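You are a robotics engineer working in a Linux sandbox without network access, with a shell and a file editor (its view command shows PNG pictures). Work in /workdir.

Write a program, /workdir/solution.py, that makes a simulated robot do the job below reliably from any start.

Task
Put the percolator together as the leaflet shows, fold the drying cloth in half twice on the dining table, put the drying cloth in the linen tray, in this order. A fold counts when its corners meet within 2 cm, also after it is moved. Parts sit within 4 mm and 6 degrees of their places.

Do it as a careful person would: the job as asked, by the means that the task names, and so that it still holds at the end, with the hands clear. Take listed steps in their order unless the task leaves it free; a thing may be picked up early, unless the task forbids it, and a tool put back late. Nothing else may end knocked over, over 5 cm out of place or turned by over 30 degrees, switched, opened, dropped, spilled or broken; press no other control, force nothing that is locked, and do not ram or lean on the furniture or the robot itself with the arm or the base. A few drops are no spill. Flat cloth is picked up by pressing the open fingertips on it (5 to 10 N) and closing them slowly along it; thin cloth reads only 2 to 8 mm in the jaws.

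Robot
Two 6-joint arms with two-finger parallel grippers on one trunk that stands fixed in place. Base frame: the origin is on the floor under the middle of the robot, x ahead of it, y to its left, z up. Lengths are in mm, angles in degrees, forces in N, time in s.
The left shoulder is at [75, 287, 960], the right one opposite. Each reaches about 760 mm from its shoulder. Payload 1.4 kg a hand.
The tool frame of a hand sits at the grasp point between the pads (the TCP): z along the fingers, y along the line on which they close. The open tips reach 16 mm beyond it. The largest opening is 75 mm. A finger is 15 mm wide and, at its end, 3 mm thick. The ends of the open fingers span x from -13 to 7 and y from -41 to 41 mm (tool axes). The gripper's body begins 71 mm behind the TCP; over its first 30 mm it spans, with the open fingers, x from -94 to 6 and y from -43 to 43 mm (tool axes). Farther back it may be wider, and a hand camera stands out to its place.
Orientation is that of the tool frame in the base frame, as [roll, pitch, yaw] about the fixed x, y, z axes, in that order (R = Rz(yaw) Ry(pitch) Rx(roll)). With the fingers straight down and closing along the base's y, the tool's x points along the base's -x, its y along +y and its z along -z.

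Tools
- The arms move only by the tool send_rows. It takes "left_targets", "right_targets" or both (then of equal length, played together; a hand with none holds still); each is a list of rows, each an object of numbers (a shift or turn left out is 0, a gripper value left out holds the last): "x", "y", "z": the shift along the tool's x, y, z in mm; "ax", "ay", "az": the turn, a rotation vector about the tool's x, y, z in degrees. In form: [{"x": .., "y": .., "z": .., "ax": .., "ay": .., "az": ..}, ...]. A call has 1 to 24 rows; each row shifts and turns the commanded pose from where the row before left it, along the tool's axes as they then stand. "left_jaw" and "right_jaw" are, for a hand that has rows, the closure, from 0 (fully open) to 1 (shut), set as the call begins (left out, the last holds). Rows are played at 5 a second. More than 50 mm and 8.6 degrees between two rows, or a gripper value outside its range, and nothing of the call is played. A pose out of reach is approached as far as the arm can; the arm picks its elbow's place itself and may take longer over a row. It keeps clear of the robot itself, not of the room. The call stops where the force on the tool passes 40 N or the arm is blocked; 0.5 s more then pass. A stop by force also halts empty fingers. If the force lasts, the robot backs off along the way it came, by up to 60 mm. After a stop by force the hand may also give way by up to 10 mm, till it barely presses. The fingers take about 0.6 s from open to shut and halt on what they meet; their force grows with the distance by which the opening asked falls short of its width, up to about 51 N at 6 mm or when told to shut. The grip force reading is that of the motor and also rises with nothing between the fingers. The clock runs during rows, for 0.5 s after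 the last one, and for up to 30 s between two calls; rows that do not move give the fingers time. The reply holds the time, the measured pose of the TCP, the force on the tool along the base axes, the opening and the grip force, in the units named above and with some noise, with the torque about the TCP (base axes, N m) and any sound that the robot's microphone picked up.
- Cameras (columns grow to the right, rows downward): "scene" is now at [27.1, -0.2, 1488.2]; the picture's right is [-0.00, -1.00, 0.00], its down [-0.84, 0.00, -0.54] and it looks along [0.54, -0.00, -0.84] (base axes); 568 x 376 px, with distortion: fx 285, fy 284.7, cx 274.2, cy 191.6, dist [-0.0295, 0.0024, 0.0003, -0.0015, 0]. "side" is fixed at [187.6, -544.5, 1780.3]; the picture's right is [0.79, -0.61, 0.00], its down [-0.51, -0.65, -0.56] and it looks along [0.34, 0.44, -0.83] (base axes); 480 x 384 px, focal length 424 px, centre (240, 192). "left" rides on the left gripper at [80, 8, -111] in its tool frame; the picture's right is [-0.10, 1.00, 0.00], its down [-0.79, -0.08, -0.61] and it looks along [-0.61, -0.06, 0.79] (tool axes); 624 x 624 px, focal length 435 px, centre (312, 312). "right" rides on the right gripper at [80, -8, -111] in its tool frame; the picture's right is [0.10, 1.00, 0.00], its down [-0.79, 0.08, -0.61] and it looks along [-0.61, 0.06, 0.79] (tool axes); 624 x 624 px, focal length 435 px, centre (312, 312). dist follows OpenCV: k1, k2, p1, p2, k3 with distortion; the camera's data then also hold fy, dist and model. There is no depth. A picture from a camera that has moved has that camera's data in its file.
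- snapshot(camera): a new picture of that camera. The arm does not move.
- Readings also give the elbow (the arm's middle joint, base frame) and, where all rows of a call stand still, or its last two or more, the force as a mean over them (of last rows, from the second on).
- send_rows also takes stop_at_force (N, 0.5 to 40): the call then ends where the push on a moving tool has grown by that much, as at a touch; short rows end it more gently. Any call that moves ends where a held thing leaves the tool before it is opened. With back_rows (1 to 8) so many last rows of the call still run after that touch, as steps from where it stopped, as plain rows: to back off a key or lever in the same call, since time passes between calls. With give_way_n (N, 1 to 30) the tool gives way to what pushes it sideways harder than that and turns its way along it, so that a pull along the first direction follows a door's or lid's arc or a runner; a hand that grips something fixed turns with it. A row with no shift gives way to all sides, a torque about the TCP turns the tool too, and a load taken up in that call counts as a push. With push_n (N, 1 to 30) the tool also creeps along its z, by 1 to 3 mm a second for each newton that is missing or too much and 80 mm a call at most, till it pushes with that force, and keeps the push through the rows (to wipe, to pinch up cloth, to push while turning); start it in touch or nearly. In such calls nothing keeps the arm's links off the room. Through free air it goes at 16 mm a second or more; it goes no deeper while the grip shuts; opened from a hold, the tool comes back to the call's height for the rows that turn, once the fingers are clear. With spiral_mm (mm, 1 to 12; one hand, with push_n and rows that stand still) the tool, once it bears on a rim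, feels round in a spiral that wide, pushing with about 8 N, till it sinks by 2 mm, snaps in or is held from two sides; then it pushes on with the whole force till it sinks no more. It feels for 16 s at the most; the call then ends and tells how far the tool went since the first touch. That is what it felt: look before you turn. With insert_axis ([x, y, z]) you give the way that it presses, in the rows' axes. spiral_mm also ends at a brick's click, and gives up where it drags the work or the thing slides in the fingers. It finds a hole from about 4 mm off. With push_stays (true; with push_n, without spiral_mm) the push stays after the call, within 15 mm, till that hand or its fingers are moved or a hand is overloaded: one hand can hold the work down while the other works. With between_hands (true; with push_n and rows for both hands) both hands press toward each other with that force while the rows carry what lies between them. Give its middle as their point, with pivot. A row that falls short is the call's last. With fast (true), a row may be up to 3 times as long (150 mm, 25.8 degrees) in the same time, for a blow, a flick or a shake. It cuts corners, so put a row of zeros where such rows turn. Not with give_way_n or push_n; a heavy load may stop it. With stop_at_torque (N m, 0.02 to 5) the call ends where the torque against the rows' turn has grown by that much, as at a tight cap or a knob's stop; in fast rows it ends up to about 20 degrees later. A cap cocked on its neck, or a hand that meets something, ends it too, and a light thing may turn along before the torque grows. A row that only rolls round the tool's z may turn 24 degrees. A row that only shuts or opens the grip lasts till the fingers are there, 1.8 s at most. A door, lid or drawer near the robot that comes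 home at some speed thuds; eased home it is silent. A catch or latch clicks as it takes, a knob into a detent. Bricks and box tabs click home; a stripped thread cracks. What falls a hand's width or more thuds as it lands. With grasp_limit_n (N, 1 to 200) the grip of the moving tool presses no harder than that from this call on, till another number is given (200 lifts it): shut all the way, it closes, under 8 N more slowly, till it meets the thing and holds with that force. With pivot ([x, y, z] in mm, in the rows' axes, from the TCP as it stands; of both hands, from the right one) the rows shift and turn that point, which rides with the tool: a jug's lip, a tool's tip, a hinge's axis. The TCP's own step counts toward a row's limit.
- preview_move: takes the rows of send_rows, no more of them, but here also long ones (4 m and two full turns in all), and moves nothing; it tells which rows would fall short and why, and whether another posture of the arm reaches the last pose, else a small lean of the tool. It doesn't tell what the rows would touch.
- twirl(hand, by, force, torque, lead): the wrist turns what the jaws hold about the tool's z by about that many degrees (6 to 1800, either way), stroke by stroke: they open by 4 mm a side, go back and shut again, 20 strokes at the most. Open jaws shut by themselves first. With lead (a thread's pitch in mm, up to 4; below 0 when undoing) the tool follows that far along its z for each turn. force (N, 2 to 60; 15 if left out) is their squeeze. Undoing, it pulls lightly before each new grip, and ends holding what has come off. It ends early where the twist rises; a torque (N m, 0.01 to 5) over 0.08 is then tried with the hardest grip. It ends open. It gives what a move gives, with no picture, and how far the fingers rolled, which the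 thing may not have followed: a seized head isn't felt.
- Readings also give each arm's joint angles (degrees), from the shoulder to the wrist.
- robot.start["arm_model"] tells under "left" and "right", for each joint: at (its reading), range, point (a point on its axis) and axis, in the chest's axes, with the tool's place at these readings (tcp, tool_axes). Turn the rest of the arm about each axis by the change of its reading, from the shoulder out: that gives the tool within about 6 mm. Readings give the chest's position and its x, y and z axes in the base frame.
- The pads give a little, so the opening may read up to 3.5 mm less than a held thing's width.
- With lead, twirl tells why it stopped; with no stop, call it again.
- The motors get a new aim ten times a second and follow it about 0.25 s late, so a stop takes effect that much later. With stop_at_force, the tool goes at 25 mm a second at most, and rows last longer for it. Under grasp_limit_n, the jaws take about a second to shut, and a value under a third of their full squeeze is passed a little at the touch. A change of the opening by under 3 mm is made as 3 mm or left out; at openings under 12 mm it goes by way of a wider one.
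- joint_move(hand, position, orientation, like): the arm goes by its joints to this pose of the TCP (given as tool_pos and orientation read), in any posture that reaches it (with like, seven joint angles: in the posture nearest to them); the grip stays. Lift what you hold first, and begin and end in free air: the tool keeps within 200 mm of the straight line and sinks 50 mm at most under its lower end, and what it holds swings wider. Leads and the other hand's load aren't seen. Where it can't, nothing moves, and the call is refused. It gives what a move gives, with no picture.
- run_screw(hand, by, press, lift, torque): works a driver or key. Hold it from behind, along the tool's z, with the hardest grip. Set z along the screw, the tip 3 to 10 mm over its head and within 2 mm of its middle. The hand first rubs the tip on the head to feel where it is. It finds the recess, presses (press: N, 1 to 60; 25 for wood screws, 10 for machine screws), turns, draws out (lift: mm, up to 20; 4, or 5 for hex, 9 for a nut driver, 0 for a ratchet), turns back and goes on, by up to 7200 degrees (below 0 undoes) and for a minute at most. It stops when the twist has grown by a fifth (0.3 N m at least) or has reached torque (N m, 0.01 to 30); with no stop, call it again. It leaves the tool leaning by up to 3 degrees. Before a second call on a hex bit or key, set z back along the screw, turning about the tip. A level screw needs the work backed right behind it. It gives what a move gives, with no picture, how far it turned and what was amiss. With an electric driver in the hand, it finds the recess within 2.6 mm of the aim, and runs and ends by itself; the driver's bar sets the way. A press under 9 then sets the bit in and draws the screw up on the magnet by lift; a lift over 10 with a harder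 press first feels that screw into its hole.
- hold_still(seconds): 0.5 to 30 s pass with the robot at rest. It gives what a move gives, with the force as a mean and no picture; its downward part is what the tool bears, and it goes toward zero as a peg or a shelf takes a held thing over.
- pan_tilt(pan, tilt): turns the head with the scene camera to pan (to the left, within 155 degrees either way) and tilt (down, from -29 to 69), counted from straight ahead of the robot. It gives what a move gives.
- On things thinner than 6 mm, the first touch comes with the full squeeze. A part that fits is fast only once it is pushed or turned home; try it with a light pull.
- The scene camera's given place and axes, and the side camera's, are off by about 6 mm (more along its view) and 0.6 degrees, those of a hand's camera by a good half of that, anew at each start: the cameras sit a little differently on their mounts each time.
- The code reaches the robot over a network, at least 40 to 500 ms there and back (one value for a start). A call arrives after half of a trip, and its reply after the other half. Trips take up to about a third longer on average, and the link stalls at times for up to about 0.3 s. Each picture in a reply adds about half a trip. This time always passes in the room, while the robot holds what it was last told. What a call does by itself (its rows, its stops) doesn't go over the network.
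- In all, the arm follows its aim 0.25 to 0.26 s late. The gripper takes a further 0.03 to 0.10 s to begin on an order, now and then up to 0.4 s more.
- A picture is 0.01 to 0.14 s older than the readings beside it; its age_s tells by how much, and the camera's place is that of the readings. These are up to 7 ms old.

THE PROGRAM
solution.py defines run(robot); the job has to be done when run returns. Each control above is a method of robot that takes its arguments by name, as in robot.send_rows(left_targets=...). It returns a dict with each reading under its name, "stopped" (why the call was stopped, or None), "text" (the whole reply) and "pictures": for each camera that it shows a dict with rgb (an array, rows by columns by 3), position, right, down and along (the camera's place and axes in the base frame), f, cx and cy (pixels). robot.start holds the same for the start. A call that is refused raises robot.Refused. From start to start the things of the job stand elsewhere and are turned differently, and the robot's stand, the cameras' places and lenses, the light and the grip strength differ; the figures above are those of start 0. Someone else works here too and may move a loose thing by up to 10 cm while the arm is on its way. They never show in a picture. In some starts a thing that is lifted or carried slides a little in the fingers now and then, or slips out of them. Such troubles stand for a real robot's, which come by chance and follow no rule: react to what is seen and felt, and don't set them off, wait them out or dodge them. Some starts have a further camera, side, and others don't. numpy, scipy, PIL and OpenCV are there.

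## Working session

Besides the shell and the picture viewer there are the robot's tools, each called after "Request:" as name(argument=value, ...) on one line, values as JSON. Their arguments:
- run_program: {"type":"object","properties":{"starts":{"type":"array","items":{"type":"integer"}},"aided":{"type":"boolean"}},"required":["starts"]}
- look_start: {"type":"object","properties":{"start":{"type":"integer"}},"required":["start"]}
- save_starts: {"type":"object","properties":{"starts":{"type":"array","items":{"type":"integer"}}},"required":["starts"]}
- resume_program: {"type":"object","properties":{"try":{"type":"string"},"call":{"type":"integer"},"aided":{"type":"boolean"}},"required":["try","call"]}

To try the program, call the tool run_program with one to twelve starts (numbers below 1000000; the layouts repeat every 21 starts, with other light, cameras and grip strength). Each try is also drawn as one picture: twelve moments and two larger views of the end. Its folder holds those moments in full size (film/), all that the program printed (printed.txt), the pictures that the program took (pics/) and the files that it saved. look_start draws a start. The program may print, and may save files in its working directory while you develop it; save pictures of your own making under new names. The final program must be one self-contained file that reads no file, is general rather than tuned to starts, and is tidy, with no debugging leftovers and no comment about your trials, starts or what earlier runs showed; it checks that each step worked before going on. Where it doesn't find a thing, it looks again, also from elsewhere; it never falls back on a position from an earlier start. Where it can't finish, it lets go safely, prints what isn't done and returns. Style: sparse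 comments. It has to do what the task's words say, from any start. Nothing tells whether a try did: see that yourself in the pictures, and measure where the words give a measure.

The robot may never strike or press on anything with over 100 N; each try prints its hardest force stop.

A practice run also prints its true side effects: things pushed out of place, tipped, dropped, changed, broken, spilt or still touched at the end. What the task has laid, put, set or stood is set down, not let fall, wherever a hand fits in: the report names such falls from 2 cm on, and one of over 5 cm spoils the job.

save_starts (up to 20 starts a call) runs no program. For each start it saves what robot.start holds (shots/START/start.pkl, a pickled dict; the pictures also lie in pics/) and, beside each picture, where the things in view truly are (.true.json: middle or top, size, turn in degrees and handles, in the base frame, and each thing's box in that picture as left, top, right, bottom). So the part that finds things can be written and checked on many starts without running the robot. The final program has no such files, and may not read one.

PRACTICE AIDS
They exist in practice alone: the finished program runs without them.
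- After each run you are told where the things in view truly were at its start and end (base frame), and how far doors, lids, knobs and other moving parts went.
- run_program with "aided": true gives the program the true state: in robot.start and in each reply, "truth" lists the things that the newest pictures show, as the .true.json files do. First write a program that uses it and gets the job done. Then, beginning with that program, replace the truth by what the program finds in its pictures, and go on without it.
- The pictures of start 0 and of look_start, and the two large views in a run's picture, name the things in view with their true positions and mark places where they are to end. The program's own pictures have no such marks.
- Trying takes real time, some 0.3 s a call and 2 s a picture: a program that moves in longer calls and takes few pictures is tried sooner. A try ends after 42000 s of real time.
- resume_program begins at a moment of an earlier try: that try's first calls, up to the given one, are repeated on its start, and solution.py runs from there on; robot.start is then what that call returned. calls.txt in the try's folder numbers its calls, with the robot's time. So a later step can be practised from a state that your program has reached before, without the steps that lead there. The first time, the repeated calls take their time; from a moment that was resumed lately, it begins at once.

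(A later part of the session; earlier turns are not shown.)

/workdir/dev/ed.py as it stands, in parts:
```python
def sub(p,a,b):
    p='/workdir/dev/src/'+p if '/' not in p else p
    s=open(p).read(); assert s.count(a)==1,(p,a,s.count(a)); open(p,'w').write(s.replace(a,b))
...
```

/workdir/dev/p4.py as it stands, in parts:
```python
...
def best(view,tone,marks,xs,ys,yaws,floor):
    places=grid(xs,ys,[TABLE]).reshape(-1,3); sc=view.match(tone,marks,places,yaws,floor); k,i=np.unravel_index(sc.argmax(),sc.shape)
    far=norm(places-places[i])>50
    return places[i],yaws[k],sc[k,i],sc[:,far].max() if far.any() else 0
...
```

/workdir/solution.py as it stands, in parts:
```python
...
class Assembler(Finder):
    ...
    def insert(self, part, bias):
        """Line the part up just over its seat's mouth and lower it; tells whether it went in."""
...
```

```bash
cd /workdir/dev && cat src/b_vision.py | sed -n 330,610p; cat src/a_debug.py
```

```text
    @classmethod
    def marks(cls):
        """Points on its nine drawings, with sign 1, and between them, with sign -1."""
        cells = [(across, up) for across in range(-3, 4) for up in range(1, 7) if (across, up) != (2, 6)]
        return (np.array([65 * across * EYE[1] + 44 * up * cls.SLOPE for across, up in cells]),
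                np.array([1.0 if across % 2 == 0 and up % 2 else -1.0 for across, up in cells]))

    def hides(self, points, eye):
        axes = self.R @ np.c_[self.SLOPE, EYE[1], np.cross(EYE[1], self.SLOPE)]
        points, eye = (points - self.foot) @ axes, (eye - self.foot) @ axes
        share = eye[2] / np.minimum(eye[2] - points[:, 2:], -1e-3)
        hit = eye + share * (points - eye)
        return (share[:, 0] < 1) & (np.abs(hit[:, 1]) < self.HALF + 5) & (hit[:, 0] < self.LENGTH + 10)

    def distance(self, points):
        x, y, z = np.moveaxis((points - self.foot) @ self.R, -1, 0)
        board = np.max([self.SLOPE[0] * z - self.SLOPE[2] * x, -x, z - self.LENGTH * self.SLOPE[2], 0 * x], 0)
        return np.minimum(np.hypot(board, np.maximum(np.abs(y) - self.HALF, 0)) - 5, 200 - x)


class Fingers:
    """The fingers as a camera sees them; y counts outward from a finger's inner face."""

    LINES = [
        (1, [(5.37, 2.32, 16), (5.2, 5.01, 1.75), (5.49, 7.26, -12.1), (5.59, 15.14, -31.31), (5.63, 24.36, -53.47)]),
        (1, [(4.52, -0.07, 15.33), (-4.97, -0.1, 15.29)]),
        (1, [(-6.53, -0.09, 14.44), (-13.73, -0.08, 6.82), (-19.43, -0.02, 0.46), (-28.02, 0.44, -9.86),
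             (-39.26, 1.16, -22.54), (-49.12, 0.83, -39.35)]),
        (-1, [(5.45, 2.66, 16), (5.35, 5.24, 2.3), (5.51, 7.76, -12.33), (5.57, 14.37, -28.24), (5.57, 22.08, -46.59)]),
        (-1, [(4.47, 0.28, 15.17), (-5.03, 0.26, 15.15)]),
        (-1, [(-6.02, 0.2, 14.03), (-13.03, 0.23, 6.59), (-18.71, 0.31, 0.54), (-26.8, 0.77, -9.66)]),
    ]
    DEPTHS = [-70, -57, -45, -31, -22, -12, 0, 14, 16]
    THICKNESS = [26, 26, 21, 15, 11.5, 7.5, 5.3, 2.9, 2.6]
    FAR_SIDE = [-94, -94, -62, -45, -39, -30, -19.5, -6.5, -5]

    def __init__(self, arm):
        self.arm, self.name = arm, "fingers"
        self.pose, self.twist = arm.pose, arm.twist

    def edges(self, eye, step):
        points, tangents = [], []
        for side, line in self.LINES:
            line = (np.array(line) + [0, self.arm.width / 2, 0]) * [1, side * self.arm.mirror, 1]
            for a, b in zip(line, line[1:]):
                count = int(norm(b - a) / 1.5)
                points += [a + (b - a) * (k + 0.5) / count for k in range(count)]
                tangents += [b - a] * count
        return np.array(points), unit(np.array(tangents))

    def hides(self, points, eye):
        p, R = self.pose()
        points, eye = (points - p) @ R, (eye - p) @ R
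        z = np.arange(17.0, -63, -1.5)
        share = (z - eye[2]) / np.maximum(points[:, 2:] - eye[2], 1e-3)
        x, y = (eye[k] + share * (points[:, k:k + 1] - eye[k]) for k in (0, 1))
        y = np.abs(y) - self.arm.width / 2
        inside = ((y > -0.4) & (y < np.interp(z, self.DEPTHS, self.THICKNESS) + 1.5) & (x < 6.5)
                  & (x > np.interp(z, self.DEPTHS, self.FAR_SIDE) - 1.5) & (share < 1))
        return inside.any(1) | (x[:, -1] < 9)


class View:
    """One picture, with its camera's pose as it is believed to be."""

    def __init__(self, picture, name, belief, arm=None):
        self.name, self.belief, self.arm = name, belief, arm
        self.f, self.centre = picture["f"], np.array([picture["cx"], picture["cy"]]) - 0.5
        self.given, self.rgb = picture_pose(picture), np.asarray(picture["rgb"], np.uint8)
        if "dist" in picture:
            lens = np.array([[self.f, 0, self.centre[0]], [0, picture.get("fy", self.f), self.centre[1]], [0, 0, 1]])
            ideal = np.array([[self.f, 0, self.centre[0]], [0, self.f, self.centre[1]], [0, 0, 1]])
            maps = cv2.initUndistortRectifyMap(lens, np.array(picture["dist"], float), EYE, ideal,
                                               self.rgb.shape[1::-1], cv2.CV_32FC1)
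            self.rgb = cv2.remap(self.rgb, *maps, cv2.INTER_CUBIC, borderMode=cv2.BORDER_REPLICATE)
        self.size = np.array(self.rgb.shape[1::-1])
        self.image = cv2.GaussianBlur(np.sqrt(self.rgb.astype(np.float32) + 8) * 16, (0, 0), 0.7)
        self.maps = {}
        if arm:
            arm.R = self.given[1] @ arm.mount[1].T
            arm.p = self.given[0] - arm.R @ arm.mount[0]
            belief.reset(arm.side + " play", 0, arm.PLAY)
        elif name not in belief.index:
            belief.reset(name, 0, [5, 5, 8] + [0.6 * DEG] * 3)

    def pose(self):
        if self.arm:
            (p, R), error = self.arm.pose(), self.belief[self.name + " mount"]
            return p + R @ (self.arm.mount[0] + error[:3]), R @ rot(error[3:]) @ self.arm.mount[1]
        (p, R), error = self.given, self.belief[self.name]
        return p + R @ error[:3], R @ rot(error[3:])

    def twist(self):
        if self.arm:
            own = twists(self.pose()[0], self.arm.pose()[1])
            return self.arm.twist() + self.belief.place(self.name + " mount", own)
        return self.belief.place(self.name, twists(*self.pose()))

    def project(self, points):
        p, R = self.pose()
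        seen = (points - p) @ R
        return seen[..., :2] / np.maximum(seen[..., 2:], 1) * self.f + self.centre

    def cast(self, pixels, height=TABLE):
        """Where the rays through these pixels meet a level plane."""
        p, R = self.pose()
        rays = (np.asarray(pixels) - self.centre) / self.f @ R[:, :2].T + R[:, 2]
        return p + rays * (height - p[2]) / np.minimum(rays[..., 2:], -1e-3)

    def shows(self, pixels, margin=5):
        return ((pixels > margin) & (pixels < self.size - 1 - margin)).all(-1)

    def motion(self, points):
        """How the pixels of these points move per unit of twist: n x 2 x 6."""
        p, R = self.pose()
        seen = (points - p) @ R
        depth = np.maximum(seen[:, 2], 1)[:, None, None]
        shift = (R.T[:2] - seen[:, :2, None] / depth * R[:, 2]) * self.f / depth
        return np.concatenate([shift, np.cross(points[:, None], shift)], -1)

    def free(self):
        """1 for the pixels that the camera's own hand leaves free."""
        if "free" not in self.maps:
            pixels = grid(*(np.arange(4.0, size, 8) for size in self.size))
            hidden = np.zeros(pixels.shape[:2], bool)
            if self.arm:
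                hidden = Fingers(self.arm).hides(self.cast(pixels.reshape(-1, 2)), self.pose()[0]).reshape(hidden.shape)
            self.maps["free"] = cv2.resize(cv2.erode(np.float32(~hidden.T), None), tuple(map(int, self.size)))
        return self.maps["free"]

    def tints(self):
        """Logs of green to red, of blue to green and of the brightness, less those of the table top."""
        if "tints" not in self.maps:
            r, g, b = np.log(cv2.GaussianBlur(self.rgb.astype(np.float32) + 8, (0, 0), 0.7)).transpose(2, 0, 1)
            tints, wood = np.dstack([g - r, b - g, (r + g + b) / 3]), np.array([-0.04, -0.08, 5.1])
            pixels = self.project(grid(np.arange(290, 660, 8), np.arange(-380, 560, 8), [TABLE]).reshape(1, -1, 3))
            seen = sample(tints, pixels)[self.shows(pixels) & (sample(self.free(), pixels) > 0.9)]
            seen = seen[(np.abs(seen - wood) < [0.2, 0.25, 0.8]).all(1)]
            self.maps["tints"] = tints - np.float32(np.median(np.vstack([seen, [wood] * 20]), 0))
        return self.maps["tints"]

    def likeness(self, name):
        """How much each pixel has this thing's colour, from 0 to 1."""
        tint, spread = np.float32(TINTS[name])
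        return np.exp(-0.5 * np.square((self.tints() - tint) / spread).sum(2))

    def teal(self):
        tints = self.tints()
        return cv2.morphologyEx(np.uint8((tints[..., 0] > 0.42) & (tints[..., 1] < 0.5 * tints[..., 0] + 0.05)), cv2.MORPH_OPEN, np.ones((2, 2)))

    def cloth(self, height=TABLE + 2, covers=()):
        """The points of the cloth's dark stripes, taken to lie at this height, less those that things mirror."""
        points = self.cast(np.argwhere(self.teal())[:, ::-1], height)
        for cover in covers:
            points = points[~cover.hides(points, self.pose()[0])]
        return points

    def match(self, tone, marks, places, yaws, floor):
        """For each place and yaw: how well a tone picture follows the signs of the marks, from -1 to 1."""
        points, signs = marks
        pixels = self.project(places[:, None] + points @ rot(np.multiply.outer(yaws * DEG, UP)).swapaxes(-1, -2))
        values, weights = sample(np.dstack([tone, self.free()]), pixels).transpose(2, 0, 1)
        weights = weights * self.shows(pixels, 1)
        shares = [weights[:, signs == sign].mean(1) + 1e-6 for sign in (1, -1)]
        high, low = ((values * weights)[:, signs == sign].mean(1) / share for sign, share in zip((1, -1), shares))
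        scatter = (np.square(values - np.where(signs > 0, high[:, None], low[:, None])) * weights).mean(1)
        contrast = (high - low) / np.sqrt((high - low) ** 2 + 4 * scatter + floor ** 2)
        return contrast * np.clip(2 * np.minimum(*shares) - 0.4, 0, 1)

    def directions(self, blur):
        """Edge strength by doubled angle, as two channels."""
        if blur not in self.maps:
            smooth = cv2.GaussianBlur(self.image, (0, 0), min(0.6 * blur, 1.3))
            gx, gy = cv2.Sobel(smooth, -1, 1, 0) / 8, cv2.Sobel(smooth, -1, 0, 1) / 8
            xx, xy, yy = (gx * gx).mean(2), (gx * gy).mean(2), (gy * gy).mean(2)
            field = np.dstack([xx - yy, 2 * xy]) / (xx + yy + 9)[..., None]
            self.maps[blur] = cv2.GaussianBlur(field, (0, 0), 0.6 * blur) if blur > 1.5 else field
        return self.maps[blur]

    def nearest_edges(self, pixels, normals, reach):
        """Offsets along the normals to the best edge within reach, and the edges' strength from 0 to 1."""
        steps = np.arange(-reach - 1.5, reach + 1.6, 0.5)
        line = pixels[:, None] + steps[:, None] * normals[:, None]
        sideways = normals[:, None, ::-1] * [-1.2, 1.2]
        profile = sum(sample(self.image, line + k * sideways, cv2.INTER_CUBIC) for k in (-1, 0, 1)) / 3
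        slope = np.sqrt(np.square(profile[:, 2:] - profile[:, :-2]).mean(2))
        middle = slope[:, 1:-1]
        merit = ((middle > slope[:, :-2]) & (middle >= slope[:, 2:])) * middle / (middle + 8)
        best, rows = (merit * np.exp(-0.5 * (steps[2:-2] / (0.6 * reach)) ** 2)).argmax(1), np.arange(len(pixels))
        a, b, c = (slope[rows, best + k] for k in range(3))
        offsets = steps[best + 2] + np.clip(0.25 * (a - c) / np.minimum(a - 2 * b + c, -1e-6), -0.5, 0.5)
        return offsets, (merit[rows, best] > 0) * np.clip((b - 2) / 8, 0, 1)


def sample(image, pixels, how=cv2.INTER_LINEAR):
    return cv2.remap(image, pixels.astype(np.float32), None, how, borderMode=cv2.BORDER_REPLICATE)


class Outline:
    """The edges of one body that a view should show."""

    def __init__(self, view, body, covers):
        self.view, self.body = view, body
        (p, R), eye = body.pose(), view.pose()[0]
        points, tangents = body.edges((eye - p) @ R, max(norm(eye - p) - 40, 60) * 3.2 / view.f)
        world = points @ R.T + p
        seen = view.shows(view.project(world)) & ((world - eye) @ view.pose()[1][:, 2] > 25)
        for cover in covers:
            seen[seen] = ~cover.hides(world[seen], eye)
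        self.points, self.tangents = points[seen], tangents[seen]

    def projected(self):
        p, R = self.body.pose()
        world = self.points @ R.T + p
        pixels = self.view.project(world)
        along = unit(self.view.project(world + 0.1 * self.tangents @ R.T) - pixels)
        return pixels, along[:, ::-1] * [-1, 1], self.view.motion(world), self.body.twist() - self.view.twist()

    def lock(self, belief):
        """Search all poses that the belief allows, from coarse to fine, and move its mean to the best."""
        pixels, normals, motion, twist = self.projected()
        pick = slice(None, None, 1 + len(pixels) // 130)
        pixels, normals, motion = pixels[pick], normals[pick], motion[pick].reshape(-1, 6)
        values, vectors = np.linalg.eigh(belief.cov)
        root = vectors * np.sqrt(np.maximum(values, 0))
        u, s, vt = np.linalg.svd(motion @ twist @ root, full_matrices=False)
        modes, spread = (u * s)[:, :6].T.reshape(6, -1, 2), s[:6] / np.sqrt(len(pixels))
        doubled = np.c_[normals[:, 0] ** 2 - normals[:, 1] ** 2, 2 * normals.prod(1)]
        blurs = [b for b in (24, 12, 6, 3, 1.5) if np.prod(1 + 2 * np.floor(3.5 * spread / b + 0.3)) < 15000] or [24]
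        best, spans = np.zeros((1, 6)), np.floor(3.5 * spread / blurs[-1] + 0.3)
        for blur in [b for b in (24, 12, 6, 3, 1.5) if b <= blurs[-1]]:
            grid = itertools.product(*(np.arange(-n, n + 1) * blur / (s + 1e-9) for n, s in zip(spans, spread)))
            tries = (best[:, None] + np.array(list(grid))).reshape(-1, 6)[:32000]
            field = sample(self.view.directions(blur), pixels + np.tensordot(tries, modes, 1))
            merit = np.einsum("tnk,nk->t", field, doubled) / len(pixels) * np.exp(-0.015 * np.square(tries).sum(1))
            best, spans = tries[np.argsort(-merit)[:20]], 1.0 * (spread > blur / 6)
        belief.mean = belief.mean + root @ vt[:6].T @ best[0]

    def measure(self, reach):
        """Rows and misses for the filter, and the share of the edges that lie where they should."""
        pixels, normals, motion, twist = self.projected()
        offsets, strength = self.view.nearest_edges(pixels, normals, reach)
        weights = strength / np.sqrt(1 + (offsets / (0.25 * reach)) ** 2)
        weights *= np.sqrt(min(1, 30 / (np.square(weights).sum() + 1e-9))) / 0.35
        moves = np.einsum("nk,nkt->nt", normals, motion) * weights[:, None]
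        table = np.c_[moves @ twist, offsets * weights]
        # A body may look a little thicker or thinner than it is, which must not be taken for depth.
        swell = 0.2 * (moves[:, :3] * (unit(self.points * [1, 1, 0]) @ self.body.pose()[1].T)).sum(1)
        table -= (1 - 1 / np.sqrt(1 + swell @ swell)) * np.outer(unit(swell), unit(swell) @ table)
        allowed = np.clip(0.012 * np.ptp(pixels, axis=0).max() / 2, 0.9, 1.6) if isinstance(self.body, Part) else 0.9
        return table[:, :-1], table[:, -1], np.mean(np.minimum(1, 3 * strength) * (np.abs(offsets) < allowed))


def refine(belief, prior, outlines, reaches):
    for reach in reaches:
        rows, misses, shares = zip(*(outline.measure(reach) for outline in outlines))
        belief.update(prior, np.vstack(rows), np.hstack(misses))
    return shares


def track(view, bodies, covers, lock=True):
    """Fit these bodies to the picture and learn from it. Gives each body's match: None where it is out of sight."""
    belief, matches, found = view.belief, {}, []
    first = belief.save()
    for body in bodies:
        prior, outline = belief.save(), Outline(view, body, covers)
        matches[body.name] = None
        if len(outline.points) >= 16 and lock:
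            outline.lock(belief)
            outline = Outline(view, body, covers)
        if len(outline.points) >= 16:
            matches[body.name] = refine(belief, prior, [outline], (4, 3, 2, 2))[0]
        if (matches[body.name] or 0) > MATCH:
            found.append(outline)
        else:
            belief.restore(prior)
    if len(found) > 1:
        refine(belief, first, found, (2, 2))
    return matches
np.set_printoptions(suppress=True,precision=2,linewidth=200,legacy='1.25')  #D
_LOG=[None,0,0]  #D
def LOG(*a,level=1):  #D
    if _LOG[0] is None: _LOG[0]=open('log.txt','a')  #D
    print(*[round(float(x),2) if isinstance(x,(float,np.floating)) else (' '.join(str(y) for y in x) if isinstance(x,tuple) else x) for x in a],file=_LOG[0],flush=True)  #D
def SHOW(job,view,parts,matches):  #D
    im=view.rgb[...,::-1].copy()  #D
    for b in parts:  #D
        if b.known:  #D
            o=Outline(view,b,job.covers(view))  #D
            for x in (o.projected()[0] if len(o.points) else []): cv2.circle(im,tuple(np.int32(x*16)),6,(0,0,255) if (matches.get(b.name) or 0)>MATCH else (255,0,255),-1,shift=4)  #D
    _LOG[1]=_LOG[2]; cv2.imwrite(f'v{_LOG[1]:03d}.jpg',im,[1,92])  #D
    LOG(f'  v{_LOG[1]}',view.name,' '.join(f'{k}:{v:.2f}' for k,v in matches.items() if v is not None))  #D
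_T={}  #D
_NAMES={'coffee pot':'pot','pump stem':'stem','copper spring':'spring','coffee filter cup':'cup','spreader plate':'plate','coffee pot lid':'lid','amber knob':'knob','drying cloth':'cloth','linen tray':'tray'}  #D
def NOTE(reply):  #D
    _LOG[2]+=1  #D
    for t in reply.get('truth') or []: _T.setdefault(_NAMES.get(t['name'],t['name']),{}).update(t)  #D
def TRUE(name,ref=None):  #D
    if 'centre' not in _T.get(name,{}) or ref and 'centre' not in _T.get(ref,{}): return ''  #D
    t=_T[name]; return str((np.r_[t['centre'][:2],t['foot_top_z'][0]-750]-(np.r_[_T[ref]['centre'][:2],0] if ref else 0)).tolist())+' tilt '+str(t.get('tilt'))  #D
def _classes():  #D
    import sys,types  #D
    m=sys.modules['sol']=types.ModuleType('sol')  #D
    for k,v in list(globals().items()):  #D
        if isinstance(v,type) and v.__module__ in(Belief.__module__,'sol',Part.__module__,Trouble.__module__) and v.__module__!='builtins' or isinstance(v,type) and k in('Belief','Arm','Shape','Part','Tray','Cloth','Flat','Leaflet','Fingers','View','Room','Job','Assembler','Folder','Aided','Drag'): setattr(m,k,v)  #D
    for k,v in vars(m).items():  #D
        if isinstance(v,type): v.__module__='sol'  #D
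def _dump(obj,path):  #D
    import pickle; _classes(); ids={id(s):n for n,s in SHAPES.items()}  #D
    class P(pickle.Pickler):  #D
        def persistent_id(self,o): return ids.get(id(o))  #D
    P(open(path,'wb')).dump(obj)  #D
def _load(path):  #D
    import pickle; _classes()  #D
    class U(pickle.Unpickler):  #D
        def persistent_load(self,n): return SHAPES[n]  #D
    return U(open(path,'rb')).load()  #D
def KEEP(job,name):  #D
    d={k:v for k,v in vars(job).items() if k not in('robot','reply')}  #D
    if d.get('scene'): d['scene'].maps={}  #D
    _dump((d,_LOG[1:]),f'k{_LOG[2]}_{name}.pkl'); LOG('KEEP',name,'call',_LOG[2])  #D
def STATE(job,camera,picture):  #D
    d={k:v for k,v in vars(job).items() if k not in('robot','reply','scene')}; _dump((d,camera,{k:v for k,v in picture.items() if k!='rgb'},dict(_T)),f's{_LOG[2]:03d}.pkl')  #D
def AGAIN(cls,robot,path):  #D
    j=cls.__new__(cls); d,_LOG[1:]=_load(path); vars(j).update(d); j.robot=robot  #D
    for n,p in j.parts.items(): p.shape=SHAPES[n]; vars(p).setdefault('upset',n==path.split('_')[-1][:-4] and not p.sure); vars(p).setdefault('toppled',False)  #D
    for f in j.fingers.values(): f.__init__(f.arm)  #D
    return j  #D
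def CORNERS(job,tag,look=True):  #D
    if look: job.view('scene')  #D
    if 'own_corners' not in _T.get('cloth',{}): return  #D
    C=np.array(_T['cloth']['own_corners'],float); D=C[[0,2,3]]-C[1]  #D
    LOG('CORNERS',_LOG[2],tag,'spread',int(max(norm(a-b) for a in C for b in C)+.5),'O',(C[1]+getattr(job,'off',0)-[0,0,750]).round(),'rel',D.astype(int).tolist(),'43',(C[3]-C[2]).astype(int).tolist(),'L',(job.left.tip()-[0,0,750]).round(),job.left.width,'R',(job.right.tip()-[0,0,750]).round(),job.right.width); return C  #D
def PICS(job,tag,*cams,look=True):  #D
    for c in cams: job.view(c)  #D
    return CORNERS(job,tag,look)  #D
_PAR={}  #D
def PAR(name,value): return _PAR.get(name,value)  #D
def NEXTPAR(robot,key=None):  #D
    import json,os  #D
    if key is None:  #D
        C=[np.mean(t['own_corners'],0) for t in robot.start.get('truth') or [] if t['name']=='drying cloth']  #D
        key=int(np.argmin(norm(np.array(json.load(open('/workdir/dev/layouts.json')))-C[0][:2]))) if C else '*'  #D
    Q=json.load(open('/workdir/dev/queue.json')); q=Q.get(str(key),Q.get('*',[{}]))  #D
    for k in range(999):  #D
        try: os.close(os.open(f'/workdir/dev/taken/{key if str(key) in Q else 0}_{k}',os.O_CREAT|os.O_EXCL)); break  #D
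        except FileExistsError: pass  #D
    _PAR.update(Q.get('all',{})); _PAR.update(q[k%len(q)]); LOG('PAR',key,str(_PAR))  #D
def DROP(job,part):  #D
    _PAR['drop']=_PAR['drop'].replace(part.name,''); a=job.right; import random; r=random.Random(int(a.p[0]*100))  #D
    spot=list(job.free_spots(part,3))[0]; p,R=a.pose(); tilt=PAR('tilt',0)  #D
    if tilt:  #D
        yaw=heading(spot-a.base)+r.uniform(-50,50); R=rot(level(yaw)*r.choice([-1,1])*15*DEG)@facing(yaw,r.uniform(68,74)); job.travel(a,spot+(85 if part.name=='stem' else 80)*UP,R); job.play({a:between(a.aim,(a.aim[0],rot(a.aim[1][:,2]*r.uniform(-.3,.3))@a.aim[1]),30)}); job.jaws(a,75)  #D
    else:  #D
        job.nudge(a,r.uniform(50,90)*UP); d=unit((job.parts['pot'].at()-p)*[1,1,0])*r.uniform(10,40)+30*UP; job.play({a:between(a.aim,(a.aim[0]+d,a.aim[1]),30)},right_jaw=0.0)  #D
    job.jaws(a,0,rest=10); job.view('scene'); LOG('DROPPED',part.name,TRUE(part.name)); raise Trouble('dropped')  #D
```

```bash
cd /workdir/dev && cat > /tmp/e2.py <<'EOF'
import sys; sys.path.insert(0,'/workdir/dev')
from ed import *
sub('b_vision.py','''            grid = itertools.product(*(np.arange(-n, n + 1) * blur / (s + 1e-9) for n, s in zip(spans, spread)))
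            tries = (best[:, None] + np.array(list(grid))).reshape(-1, 6)[:32000]''','''            steps = itertools.product(*(np.arange(-n, n + 1) * blur / (s + 1e-9) for n, s in zip(spans, spread)))
            tries = (best[:, None] + np.array(list(steps))).reshape(-1, 6)[:32000]''')
EOF
python3 /tmp/e2.py; python3 build.py final && cd .. && python3 dev/lint.py; awk 'length>130{print FILENAME": "FNR": "length}' solution.py; grep -n "LOG\|PAR(\|KEEP\|_T\b" solution.py | head
```

```text
2139 lines
477 edges unused {'eye', 'step'} undefined set() shadows set()
623 edges unused {'eye', 'step'} undefined set() shadows set()
never used: ['run', '__getitem__']
solution.py: 192: 141
solution.py: 323: 135
solution.py: 384: 143
solution.py: 731: 145
solution.py: 874: 137
solution.py: 1227: 132
solution.py: 1368: 136
solution.py: 1387: 131
solution.py: 1481: 131
solution.py: 1565: 141
solution.py: 1658: 134
solution.py: 1814: 137
solution.py: 1868: 151
solution.py: 1869: 142
solution.py: 1890: 150
solution.py: 1911: 154
solution.py: 1998: 132
solution.py: 2078: 144
solution.py: 2128: 133
```

Request:
run_program(starts=[184,185,186,187,188,189,190,191,192,193,194,195])

```text
start 184: the program ran to its end; ended at 525 s after 324 calls; force stops 0; side effects: none; picture: runs/133_start184/film.png
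truly, at the start (base frame, mm): coffee pot middle [496.0, -295.0, 807.0], turned 9.0 degrees; pump stem middle [468.0, -444.0, 815.0], turned -78.0 degrees; copper spring middle [665.0, -277.0, 760.0], turned 85.0 degrees; coffee filter cup middle [365.0, -463.0, 770.0], turned -82.0 degrees; spreader plate middle [346.0, -265.0, 757.0], turned -80.0 degrees; coffee pot lid middle [767.0, -355.0, 773.0], turned -67.0 degrees; amber knob middle [342.0, -349.0, 765.0], turned 96.0 degrees; drying cloth middle [505.0, -23.0, 751.0], its own corners [[378.0, -241.0, 751.0], [657.0, -215.0, 751.0], [626.0, 186.0, 751.0], [346.0, 160.0, 751.0]], 100% lying open; dining table top [571.0, -20.0, 750.0], turned -90.0 degrees; linen tray top [510.0, 322.0, 757.0], turned -92.0 degrees; linen tray middle [510.0, 322.0, 765.0], turned -92.0 degrees
truly, at the end (base frame, mm): coffee pot middle [497.0, -295.0, 807.0], turned 8.0 degrees; pump stem middle [498.0, -295.0, 819.0], turned -58.0 degrees; copper spring middle [497.0, -295.0, 815.0], turned 16.0 degrees; coffee filter cup middle [498.0, -295.0, 845.0], turned -54.0 degrees; spreader plate middle [498.0, -296.0, 872.0], turned -115.0 degrees; coffee pot lid middle [498.0, -295.0, 881.0], turned -62.0 degrees; amber knob middle [498.0, -295.0, 910.0], turned 127.0 degrees; drying cloth middle [502.0, 343.0, 762.0], its own corners [[606.0, 400.0, 758.0], [598.0, 402.0, 760.0], [598.0, 396.0, 761.0], [601.0, 399.0, 763.0]], 27% lying open; dining table top [571.0, -20.0, 750.0], turned -90.0 degrees; linen tray top [510.0, 322.0, 757.0], turned -92.0 degrees
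Done.

start 185: the program ran to its end; ended at 510 s after 351 calls; force stops 0; side effects: none; picture: runs/133_start185/film.png
truly, at the start (base frame, mm): coffee pot middle [499.0, -245.0, 807.0], turned 0.0 degrees; pump stem middle [492.0, -393.0, 815.0], turned -61.0 degrees; copper spring middle [652.0, -221.0, 760.0], turned 150.0 degrees; coffee filter cup middle [367.0, -369.0, 770.0], turned -5.0 degrees; spreader plate middle [362.0, -236.0, 757.0], turned -90.0 degrees; coffee pot lid middle [634.0, -376.0, 773.0], turned 157.0 degrees; amber knob middle [335.0, -303.0, 765.0], turned -93.0 degrees; drying cloth middle [488.0, 49.0, 751.0], its own corners [[350.0, -162.0, 751.0], [631.0, -151.0, 751.0], [620.0, 252.0, 751.0], [339.0, 240.0, 751.0]], 100% lying open; dining table top [571.0, 30.0, 750.0], turned -90.0 degrees; linen tray top [508.0, 390.0, 757.0], turned -96.0 degrees
truly, at the end (base frame, mm): coffee pot middle [499.0, -245.0, 807.0], turned 0.0 degrees; pump stem middle [502.0, -245.0, 819.0], turned -43.0 degrees; copper spring middle [501.0, -245.0, 815.0], turned 103.0 degrees; coffee filter cup middle [501.0, -245.0, 845.0], turned 33.0 degrees; spreader plate middle [501.0, -245.0, 872.0], turned -84.0 degrees; coffee pot lid middle [501.0, -245.0, 881.0], turned 171.0 degrees; amber knob middle [501.0, -245.0, 910.0], turned -74.0 degrees; drying cloth middle [497.0, 411.0, 762.0], its own corners [[605.0, 459.0, 758.0], [596.0, 464.0, 760.0], [593.0, 463.0, 761.0], [594.0, 466.0, 763.0]], 27% lying open; dining table top [571.0, 30.0, 750.0], turned -90.0 degrees; linen tray top [508.0, 390.0, 757.0], turned -96.0 degrees; linen tray middle [508.0, 390.0, 765.0], turned -96.0 degrees
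Done.

start 186: the program ran to its end; ended at 462 s after 325 calls; force stops 0; side effects: none; picture: runs/133_start186/film.png
truly, at the start (base frame, mm): coffee pot middle [437.0, -325.0, 807.0], turned 0.0 degrees; pump stem middle [499.0, -453.0, 815.0], turned -41.0 degrees; copper spring middle [386.0, -228.0, 760.0], turned 151.0 degrees; coffee filter cup middle [295.0, -472.0, 770.0], turned 66.0 degrees; spreader plate middle [260.0, -292.0, 757.0], turned 141.0 degrees; coffee pot lid middle [645.0, -385.0, 773.0], turned 121.0 degrees; amber knob middle [284.0, -394.0, 765.0], turned 105.0 degrees; drying cloth middle [454.0, -6.0, 751.0], its own corners [[299.0, -206.0, 751.0], [580.0, -217.0, 751.0], [602.0, 185.0, 751.0], [320.0, 196.0, 751.0]], 100% lying open; dining table top [521.0, -20.0, 750.0], turned -90.0 degrees; linen tray top [509.0, 374.0, 757.0], turned -81.0 degrees
truly, at the end (base frame, mm): coffee pot middle [437.0, -325.0, 807.0], turned 0.0 degrees; pump stem middle [439.0, -327.0, 819.0], turned -26.0 degrees; copper spring middle [439.0, -328.0, 815.0], turned 134.0 degrees; coffee filter cup middle [439.0, -327.0, 845.0], turned 98.0 degrees; spreader plate middle [440.0, -328.0, 872.0], turned 82.0 degrees; coffee pot lid middle [439.0, -325.0, 881.0], turned 115.0 degrees; amber knob middle [439.0, -325.0, 910.0], turned 144.0 degrees; drying cloth middle [501.0, 387.0, 762.0], its own corners [[592.0, 463.0, 758.0], [583.0, 464.0, 760.0], [588.0, 460.0, 761.0], [589.0, 461.0, 763.0]], 27% lying open; dining table top [521.0, -20.0, 750.0], turned -90.0 degrees; linen tray top [509.0, 374.0, 757.0], turned -81.0 degrees; linen tray middle [509.0, 374.0, 765.0], turned -81.0 degrees
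Done.

start 187: the program ran to its end; ended at 553 s after 347 calls; force stops 0; side effects: none; picture: runs/133_start187/film.png
truly, at the start (base frame, mm): coffee pot middle [526.0, -344.0, 807.0], turned 17.0 degrees; pump stem middle [431.0, -492.0, 815.0], turned 76.0 degrees; copper spring middle [631.0, -187.0, 760.0], turned 167.0 degrees; coffee filter cup middle [322.0, -528.0, 770.0], turned -69.0 degrees; spreader plate middle [339.0, -305.0, 757.0], turned -98.0 degrees; coffee pot lid middle [626.0, -494.0, 773.0], turned -91.0 degrees; amber knob middle [329.0, -422.0, 765.0], turned -71.0 degrees; drying cloth middle [458.0, -64.0, 751.0], its own corners [[320.0, -275.0, 751.0], [601.0, -264.0, 751.0], [590.0, 139.0, 751.0], [309.0, 127.0, 751.0]], 100% lying open; dining table top [571.0, -70.0, 750.0], turned -90.0 degrees; linen tray top [527.0, 277.0, 757.0], turned -95.0 degrees; linen tray middle [527.0, 277.0, 765.0], turned -95.0 degrees
truly, at the end (base frame, mm): coffee pot middle [526.0, -344.0, 807.0], turned 17.0 degrees; pump stem middle [528.0, -344.0, 819.0], turned 98.0 degrees; copper spring middle [527.0, -343.0, 815.0], turned 152.0 degrees; coffee filter cup middle [527.0, -344.0, 845.0], turned -34.0 degrees; spreader plate middle [528.0, -344.0, 872.0], turned -101.0 degrees; coffee pot lid middle [528.0, -343.0, 881.0], turned -78.0 degrees; amber knob middle [527.0, -343.0, 910.0], turned -52.0 degrees; drying cloth middle [515.0, 293.0, 762.0], its own corners [[618.0, 344.0, 758.0], [612.0, 346.0, 760.0], [618.0, 341.0, 760.0], [619.0, 346.0, 762.0]], 27% lying open; dining table top [571.0, -70.0, 750.0], turned -90.0 degrees; linen tray top [527.0, 277.0, 757.0], turned -95.0 degrees
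Done.

start 188: the program ran to its end; ended at 508 s after 353 calls; force stops 0; side effects: none; picture: runs/133_start188/film.png
truly, at the start (base frame, mm): coffee pot middle [496.0, -326.0, 807.0], turned 2.0 degrees; pump stem middle [479.0, -459.0, 815.0], turned -103.0 degrees; copper spring middle [572.0, -228.0, 760.0], turned 54.0 degrees; coffee filter cup middle [353.0, -439.0, 770.0], turned 122.0 degrees; spreader plate middle [340.0, -262.0, 757.0], turned -155.0 degrees; coffee pot lid middle [723.0, -344.0, 773.0], turned 106.0 degrees; amber knob middle [336.0, -357.0, 765.0], turned 110.0 degrees; drying cloth middle [475.0, -9.0, 751.0], its own corners [[326.0, -214.0, 751.0], [608.0, -216.0, 751.0], [617.0, 187.0, 751.0], [335.0, 189.0, 751.0]], 100% lying open; dining table top [571.0, -20.0, 750.0], turned -90.0 degrees; linen tray top [539.0, 365.0, 757.0], turned -66.0 degrees
truly, at the end (base frame, mm): coffee pot middle [496.0, -326.0, 807.0], turned 2.0 degrees; pump stem middle [497.0, -326.0, 819.0], turned -86.0 degrees; copper spring middle [497.0, -326.0, 815.0], turned 42.0 degrees; coffee filter cup middle [497.0, -325.0, 845.0], turned 144.0 degrees; spreader plate middle [497.0, -325.0, 872.0], turned -160.0 degrees; coffee pot lid middle [498.0, -326.0, 881.0], turned 97.0 degrees; amber knob middle [498.0, -326.0, 910.0], turned 148.0 degrees; drying cloth middle [530.0, 368.0, 762.0], its own corners [[592.0, 465.0, 758.0], [585.0, 464.0, 760.0], [587.0, 464.0, 761.0], [587.0, 467.0, 762.0]], 27% lying open; dining table top [571.0, -20.0, 750.0], turned -90.0 degrees; linen tray top [539.0, 365.0, 757.0], turned -66.0 degrees
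Done.

start 189: the program ran to its end; ended at 489 s after 359 calls; force stops 0; side effects: none; picture: runs/133_start189/film.png
truly, at the start (base frame, mm): coffee pot middle [544.0, -252.0, 807.0], turned 20.0 degrees; pump stem middle [502.0, -402.0, 815.0], turned -65.0 degrees; copper spring middle [732.0, -223.0, 760.0], turned 150.0 degrees; coffee filter cup middle [314.0, -327.0, 770.0], turned -10.0 degrees; spreader plate middle [393.0, -233.0, 757.0], turned -92.0 degrees; coffee pot lid middle [647.0, -412.0, 773.0], turned -112.0 degrees; amber knob middle [399.0, -338.0, 765.0], turned 63.0 degrees; drying cloth middle [493.0, 45.0, 751.0], its own corners [[339.0, -155.0, 751.0], [619.0, -165.0, 751.0], [641.0, 237.0, 751.0], [359.0, 247.0, 751.0]], 100% lying open; dining table top [571.0, 30.0, 750.0], turned -90.0 degrees; linen tray top [539.0, 421.0, 757.0], turned -98.0 degrees
truly, at the end (base frame, mm): coffee pot middle [544.0, -252.0, 807.0], turned 20.0 degrees; pump stem middle [546.0, -252.0, 819.0], turned -46.0 degrees; copper spring middle [547.0, -252.0, 815.0], turned 119.0 degrees; coffee filter cup middle [546.0, -252.0, 845.0], turned 2.0 degrees; spreader plate middle [545.0, -252.0, 872.0], turned -108.0 degrees; coffee pot lid middle [546.0, -252.0, 881.0], turned -95.0 degrees; amber knob middle [546.0, -252.0, 910.0], turned 85.0 degrees; drying cloth middle [535.0, 442.0, 762.0], its own corners [[643.0, 489.0, 758.0], [635.0, 493.0, 760.0], [641.0, 485.0, 761.0], [639.0, 488.0, 762.0]], 27% lying open; dining table top [571.0, 30.0, 750.0], turned -90.0 degrees; linen tray top [539.0, 421.0, 757.0], turned -98.0 degrees; linen tray middle [539.0, 421.0, 765.0], turned -98.0 degrees
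Done.

start 190: the program ran to its end; ended at 541 s after 306 calls; force stops 0; side effects: none; picture: runs/133_start190/film.png
truly, at the start (base frame, mm): coffee pot middle [507.0, -254.0, 807.0], turned 1.0 degrees; pump stem middle [470.0, -411.0, 815.0], turned -105.0 degrees; copper spring middle [635.0, -153.0, 760.0], turned -149.0 degrees; coffee filter cup middle [356.0, -335.0, 770.0], turned -121.0 degrees; spreader plate middle [315.0, -232.0, 757.0], turned -161.0 degrees; coffee pot lid middle [706.0, -316.0, 773.0], turned -22.0 degrees; amber knob middle [565.0, -398.0, 765.0], turned -72.0 degrees; drying cloth middle [446.0, 39.0, 751.0], its own corners [[295.0, -163.0, 751.0], [576.0, -169.0, 751.0], [591.0, 233.0, 751.0], [309.0, 239.0, 751.0]], 100% lying open; dining table top [571.0, 30.0, 750.0], turned -90.0 degrees; linen tray top [465.0, 404.0, 757.0], turned -74.0 degrees
truly, at the end (base frame, mm): coffee pot middle [439.0, -284.0, 807.0], turned 1.0 degrees; pump stem middle [439.0, -284.0, 819.0], turned -87.0 degrees; copper spring middle [439.0, -285.0, 815.0], turned -153.0 degrees; coffee filter cup middle [440.0, -284.0, 845.0], turned -11.0 degrees; spreader plate middle [440.0, -285.0, 872.0], turned 167.0 degrees; coffee pot lid middle [441.0, -284.0, 881.0], turned -18.0 degrees; amber knob middle [440.0, -284.0, 910.0], turned -58.0 degrees; drying cloth middle [446.0, 413.0, 761.0], its own corners [[527.0, 493.0, 758.0], [521.0, 493.0, 761.0], [534.0, 491.0, 759.0], [529.0, 495.0, 763.0]], 27% lying open; dining table top [571.0, 30.0, 750.0], turned -90.0 degrees; linen tray top [465.0, 404.0, 757.0], turned -74.0 degrees; linen tray middle [465.0, 404.0, 765.0], turned -74.0 degrees
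Done.

start 191: the program ran to its end; ended at 446 s after 314 calls; force stops 0; side effects: none; picture: runs/133_start191/film.png
truly, at the start (base frame, mm): coffee pot middle [456.0, -267.0, 807.0], turned -1.0 degrees; pump stem middle [338.0, -400.0, 815.0], turned 165.0 degrees; copper spring middle [645.0, -360.0, 760.0], turned 36.0 degrees; coffee filter cup middle [234.0, -426.0, 770.0], turned -76.0 degrees; spreader plate middle [266.0, -219.0, 757.0], turned 1.0 degrees; coffee pot lid middle [470.0, -401.0, 773.0], turned -155.0 degrees; amber knob middle [236.0, -337.0, 765.0], turned 2.0 degrees; drying cloth middle [375.0, 41.0, 751.0], its own corners [[226.0, -164.0, 751.0], [508.0, -166.0, 751.0], [517.0, 237.0, 751.0], [235.0, 239.0, 751.0]], 100% lying open; dining table top [471.0, 30.0, 750.0], turned -90.0 degrees; linen tray top [417.0, 411.0, 757.0], turned -99.0 degrees; leaflet middle [666.0, 38.0, 883.0], turned -87.0 degrees
truly, at the end (base frame, mm): coffee pot middle [456.0, -267.0, 807.0], turned -1.0 degrees; pump stem middle [458.0, -267.0, 819.0], turned -170.0 degrees; copper spring middle [457.0, -267.0, 815.0], turned 44.0 degrees; coffee filter cup middle [458.0, -266.0, 845.0], turned -36.0 degrees; spreader plate middle [459.0, -266.0, 872.0], turned -46.0 degrees; coffee pot lid middle [458.0, -267.0, 881.0], turned -137.0 degrees; amber knob middle [457.0, -267.0, 910.0], turned 80.0 degrees; drying cloth middle [415.0, 428.0, 762.0], its own corners [[521.0, 480.0, 758.0], [513.0, 483.0, 760.0], [511.0, 479.0, 761.0], [510.0, 482.0, 762.0]], 27% lying open; dining table top [471.0, 30.0, 750.0], turned -90.0 degrees; linen tray top [417.0, 411.0, 757.0], turned -99.0 degrees; linen tray middle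 [417.0, 411.0, 765.0], turned -99.0 degrees
Done.

start 192: the program ran to its end; ended at 498 s after 325 calls; force stops 0; side effects: none; picture: runs/133_start192/film.png
truly, at the start (base frame, mm): coffee pot middle [438.0, -211.0, 807.0], turned -1.0 degrees; pump stem middle [419.0, -343.0, 815.0], turned 17.0 degrees; copper spring middle [367.0, -132.0, 760.0], turned 58.0 degrees; coffee filter cup middle [307.0, -347.0, 770.0], turned -134.0 degrees; spreader plate middle [263.0, -163.0, 757.0], turned 56.0 degrees; coffee pot lid middle [620.0, -271.0, 773.0], turned -24.0 degrees; amber knob middle [297.0, -271.0, 765.0], turned -108.0 degrees; drying cloth middle [425.0, 91.0, 751.0], its own corners [[276.0, -114.0, 751.0], [558.0, -116.0, 751.0], [567.0, 287.0, 751.0], [285.0, 289.0, 751.0]], 100% lying open; dining table top [521.0, 80.0, 750.0], turned -90.0 degrees; linen tray top [541.0, 474.0, 757.0], turned -89.0 degrees
truly, at the end (base frame, mm): coffee pot middle [438.0, -211.0, 807.0], turned -1.0 degrees; pump stem middle [439.0, -211.0, 819.0], turned 37.0 degrees; copper spring middle [438.0, -211.0, 815.0], turned 40.0 degrees; coffee filter cup middle [439.0, -212.0, 845.0], turned -110.0 degrees; spreader plate middle [439.0, -212.0, 872.0], turned 15.0 degrees; coffee pot lid middle [439.0, -211.0, 881.0], turned -13.0 degrees; amber knob middle [439.0, -211.0, 910.0], turned -31.0 degrees; drying cloth middle [536.0, 497.0, 762.0], its own corners [[635.0, 562.0, 758.0], [626.0, 565.0, 760.0], [626.0, 559.0, 761.0], [627.0, 563.0, 763.0]], 27% lying open; dining table top [521.0, 80.0, 750.0], turned -90.0 degrees; linen tray top [541.0, 474.0, 757.0], turned -89.0 degrees; linen tray middle [541.0, 474.0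, 765.0], turned -89.0 degrees
Done.

start 193: the program ran to its end; ended at 479 s after 341 calls; force stops 0; side effects: none; picture: runs/133_start193/film.png
truly, at the start (base frame, mm): coffee pot middle [443.0, -278.0, 807.0], turned 8.0 degrees; pump stem middle [507.0, -398.0, 815.0], turned -179.0 degrees; copper spring middle [290.0, -318.0, 760.0], turned 38.0 degrees; coffee filter cup middle [314.0, -401.0, 770.0], turned -95.0 degrees; spreader plate middle [288.0, -234.0, 757.0], turned 104.0 degrees; coffee pot lid middle [664.0, -326.0, 773.0], turned -96.0 degrees; amber knob middle [641.0, -231.0, 765.0], turned 152.0 degrees; drying cloth middle [458.0, 44.0, 751.0], its own corners [[315.0, -164.0, 751.0], [595.0, -158.0, 751.0], [595.0, 243.0, 751.0], [314.0, 239.0, 751.0]], 100% lying open; dining table top [521.0, 30.0, 750.0], turned -90.0 degrees; linen tray top [436.0, 393.0, 757.0], turned -105.0 degrees
truly, at the end (base frame, mm): coffee pot middle [444.0, -278.0, 807.0], turned 7.0 degrees; pump stem middle [445.0, -279.0, 819.0], turned -164.0 degrees; copper spring middle [445.0, -279.0, 815.0], turned 67.0 degrees; coffee filter cup middle [446.0, -278.0, 845.0], turned -70.0 degrees; spreader plate middle [445.0, -278.0, 872.0], turned 71.0 degrees; coffee pot lid middle [446.0, -278.0, 881.0], turned -126.0 degrees; amber knob middle [446.0, -278.0, 910.0], turned 120.0 degrees; drying cloth middle [439.0, 412.0, 762.0], its own corners [[551.0, 443.0, 758.0], [543.0, 449.0, 760.0], [546.0, 447.0, 760.0], [547.0, 449.0, 762.0]], 27% lying open; dining table top [521.0, 30.0, 750.0], turned -90.0 degrees; linen tray top [436.0, 393.0, 757.0], turned -105.0 degrees; linen tray middle [436.0, 393.0, 765.0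], turned -105.0 degrees
Done.

start 194: the program ran to its end; ended at 531 s after 318 calls; force stops 0; side effects: none; picture: runs/133_start194/film.png
truly, at the start (base frame, mm): coffee pot middle [438.0, -215.0, 807.0], turned -6.0 degrees; pump stem middle [495.0, -369.0, 815.0], turned -104.0 degrees; copper spring middle [374.0, -349.0, 760.0], turned -15.0 degrees; coffee filter cup middle [296.0, -333.0, 770.0], turned -115.0 degrees; spreader plate middle [278.0, -228.0, 757.0], turned -151.0 degrees; coffee pot lid middle [723.0, -226.0, 773.0], turned -28.0 degrees; amber knob middle [619.0, -134.0, 765.0], turned -70.0 degrees; drying cloth middle [411.0, 92.0, 751.0], its own corners [[243.0, -97.0, 751.0], [523.0, -127.0, 751.0], [571.0, 273.0, 751.0], [291.0, 303.0, 751.0]], 100% lying open; dining table top [521.0, 80.0, 750.0], turned -90.0 degrees; linen tray top [425.0, 466.0, 757.0], turned -83.0 degrees
truly, at the end (base frame, mm): coffee pot middle [438.0, -215.0, 807.0], turned -6.0 degrees; pump stem middle [440.0, -215.0, 819.0], turned -83.0 degrees; copper spring middle [440.0, -215.0, 815.0], turned 6.0 degrees; coffee filter cup middle [440.0, -215.0, 845.0], turned -94.0 degrees; spreader plate middle [441.0, -215.0, 872.0], turned 138.0 degrees; coffee pot lid middle [440.0, -215.0, 881.0], turned -21.0 degrees; amber knob middle [440.0, -215.0, 910.0], turned -54.0 degrees; drying cloth middle [412.0, 481.0, 762.0], its own corners [[505.0, 550.0, 758.0], [496.0, 553.0, 760.0], [505.0, 549.0, 761.0], [502.0, 553.0, 762.0]], 26% lying open; dining table top [521.0, 80.0, 750.0], turned -90.0 degrees; linen tray top [425.0, 466.0, 757.0], turned -83.0 degrees; linen tray middle [425.0, 466.0, 765.0], turned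 -83.0 degrees
Done.

start 195: the program ran to its end; ended at 490 s after 345 calls; force stops 0; side effects: none; picture: runs/133_start195/film.png
truly, at the start (base frame, mm): coffee pot middle [487.0, -236.0, 807.0], turned 3.0 degrees; pump stem middle [512.0, -406.0, 815.0], turned 93.0 degrees; copper spring middle [496.0, -329.0, 760.0], turned 169.0 degrees; coffee filter cup middle [375.0, -390.0, 770.0], turned 106.0 degrees; spreader plate middle [342.0, -212.0, 757.0], turned 168.0 degrees; coffee pot lid middle [645.0, -381.0, 773.0], turned 155.0 degrees; amber knob middle [322.0, -305.0, 765.0], turned 36.0 degrees; drying cloth middle [475.0, 41.0, 751.0], its own corners [[326.0, -164.0, 751.0], [608.0, -166.0, 751.0], [617.0, 237.0, 751.0], [335.0, 239.0, 751.0]], 100% lying open; dining table top [571.0, 30.0, 750.0], turned -90.0 degrees; linen tray top [556.0, 380.0, 757.0], turned -96.0 degrees
truly, at the end (base frame, mm): coffee pot middle [487.0, -236.0, 807.0], turned 3.0 degrees; pump stem middle [488.0, -235.0, 819.0], turned 113.0 degrees; copper spring middle [488.0, -236.0, 815.0], turned -179.0 degrees; coffee filter cup middle [488.0, -235.0, 845.0], turned 130.0 degrees; spreader plate middle [488.0, -235.0, 872.0], turned 133.0 degrees; coffee pot lid middle [488.0, -236.0, 881.0], turned 142.0 degrees; amber knob middle [488.0, -236.0, 910.0], turned 46.0 degrees; drying cloth middle [554.0, 395.0, 762.0], its own corners [[655.0, 454.0, 758.0], [646.0, 457.0, 760.0], [650.0, 452.0, 761.0], [649.0, 456.0, 762.0]], 27% lying open; dining table top [571.0, 30.0, 750.0], turned -90.0 degrees; linen tray top [556.0, 380.0, 757.0], turned -96.0 degrees
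Done.
```

```bash
cd /workdir && ls runs | tail -14 && ls runs/133_start186 && cp solution.py dev/solution_133.py && cp -r dev/src dev/src_133 && cat runs/133_start*/printed.txt | sort | uniq -c
```

```text
131_start173
132_start173
133_start184
133_start185
133_start186
133_start187
133_start188
133_start189
133_start190
133_start191
133_start192
133_start193
133_start194
133_start195
calls.txt
film
film.png
pics
printed.txt
solution.py
     12 Done.
```

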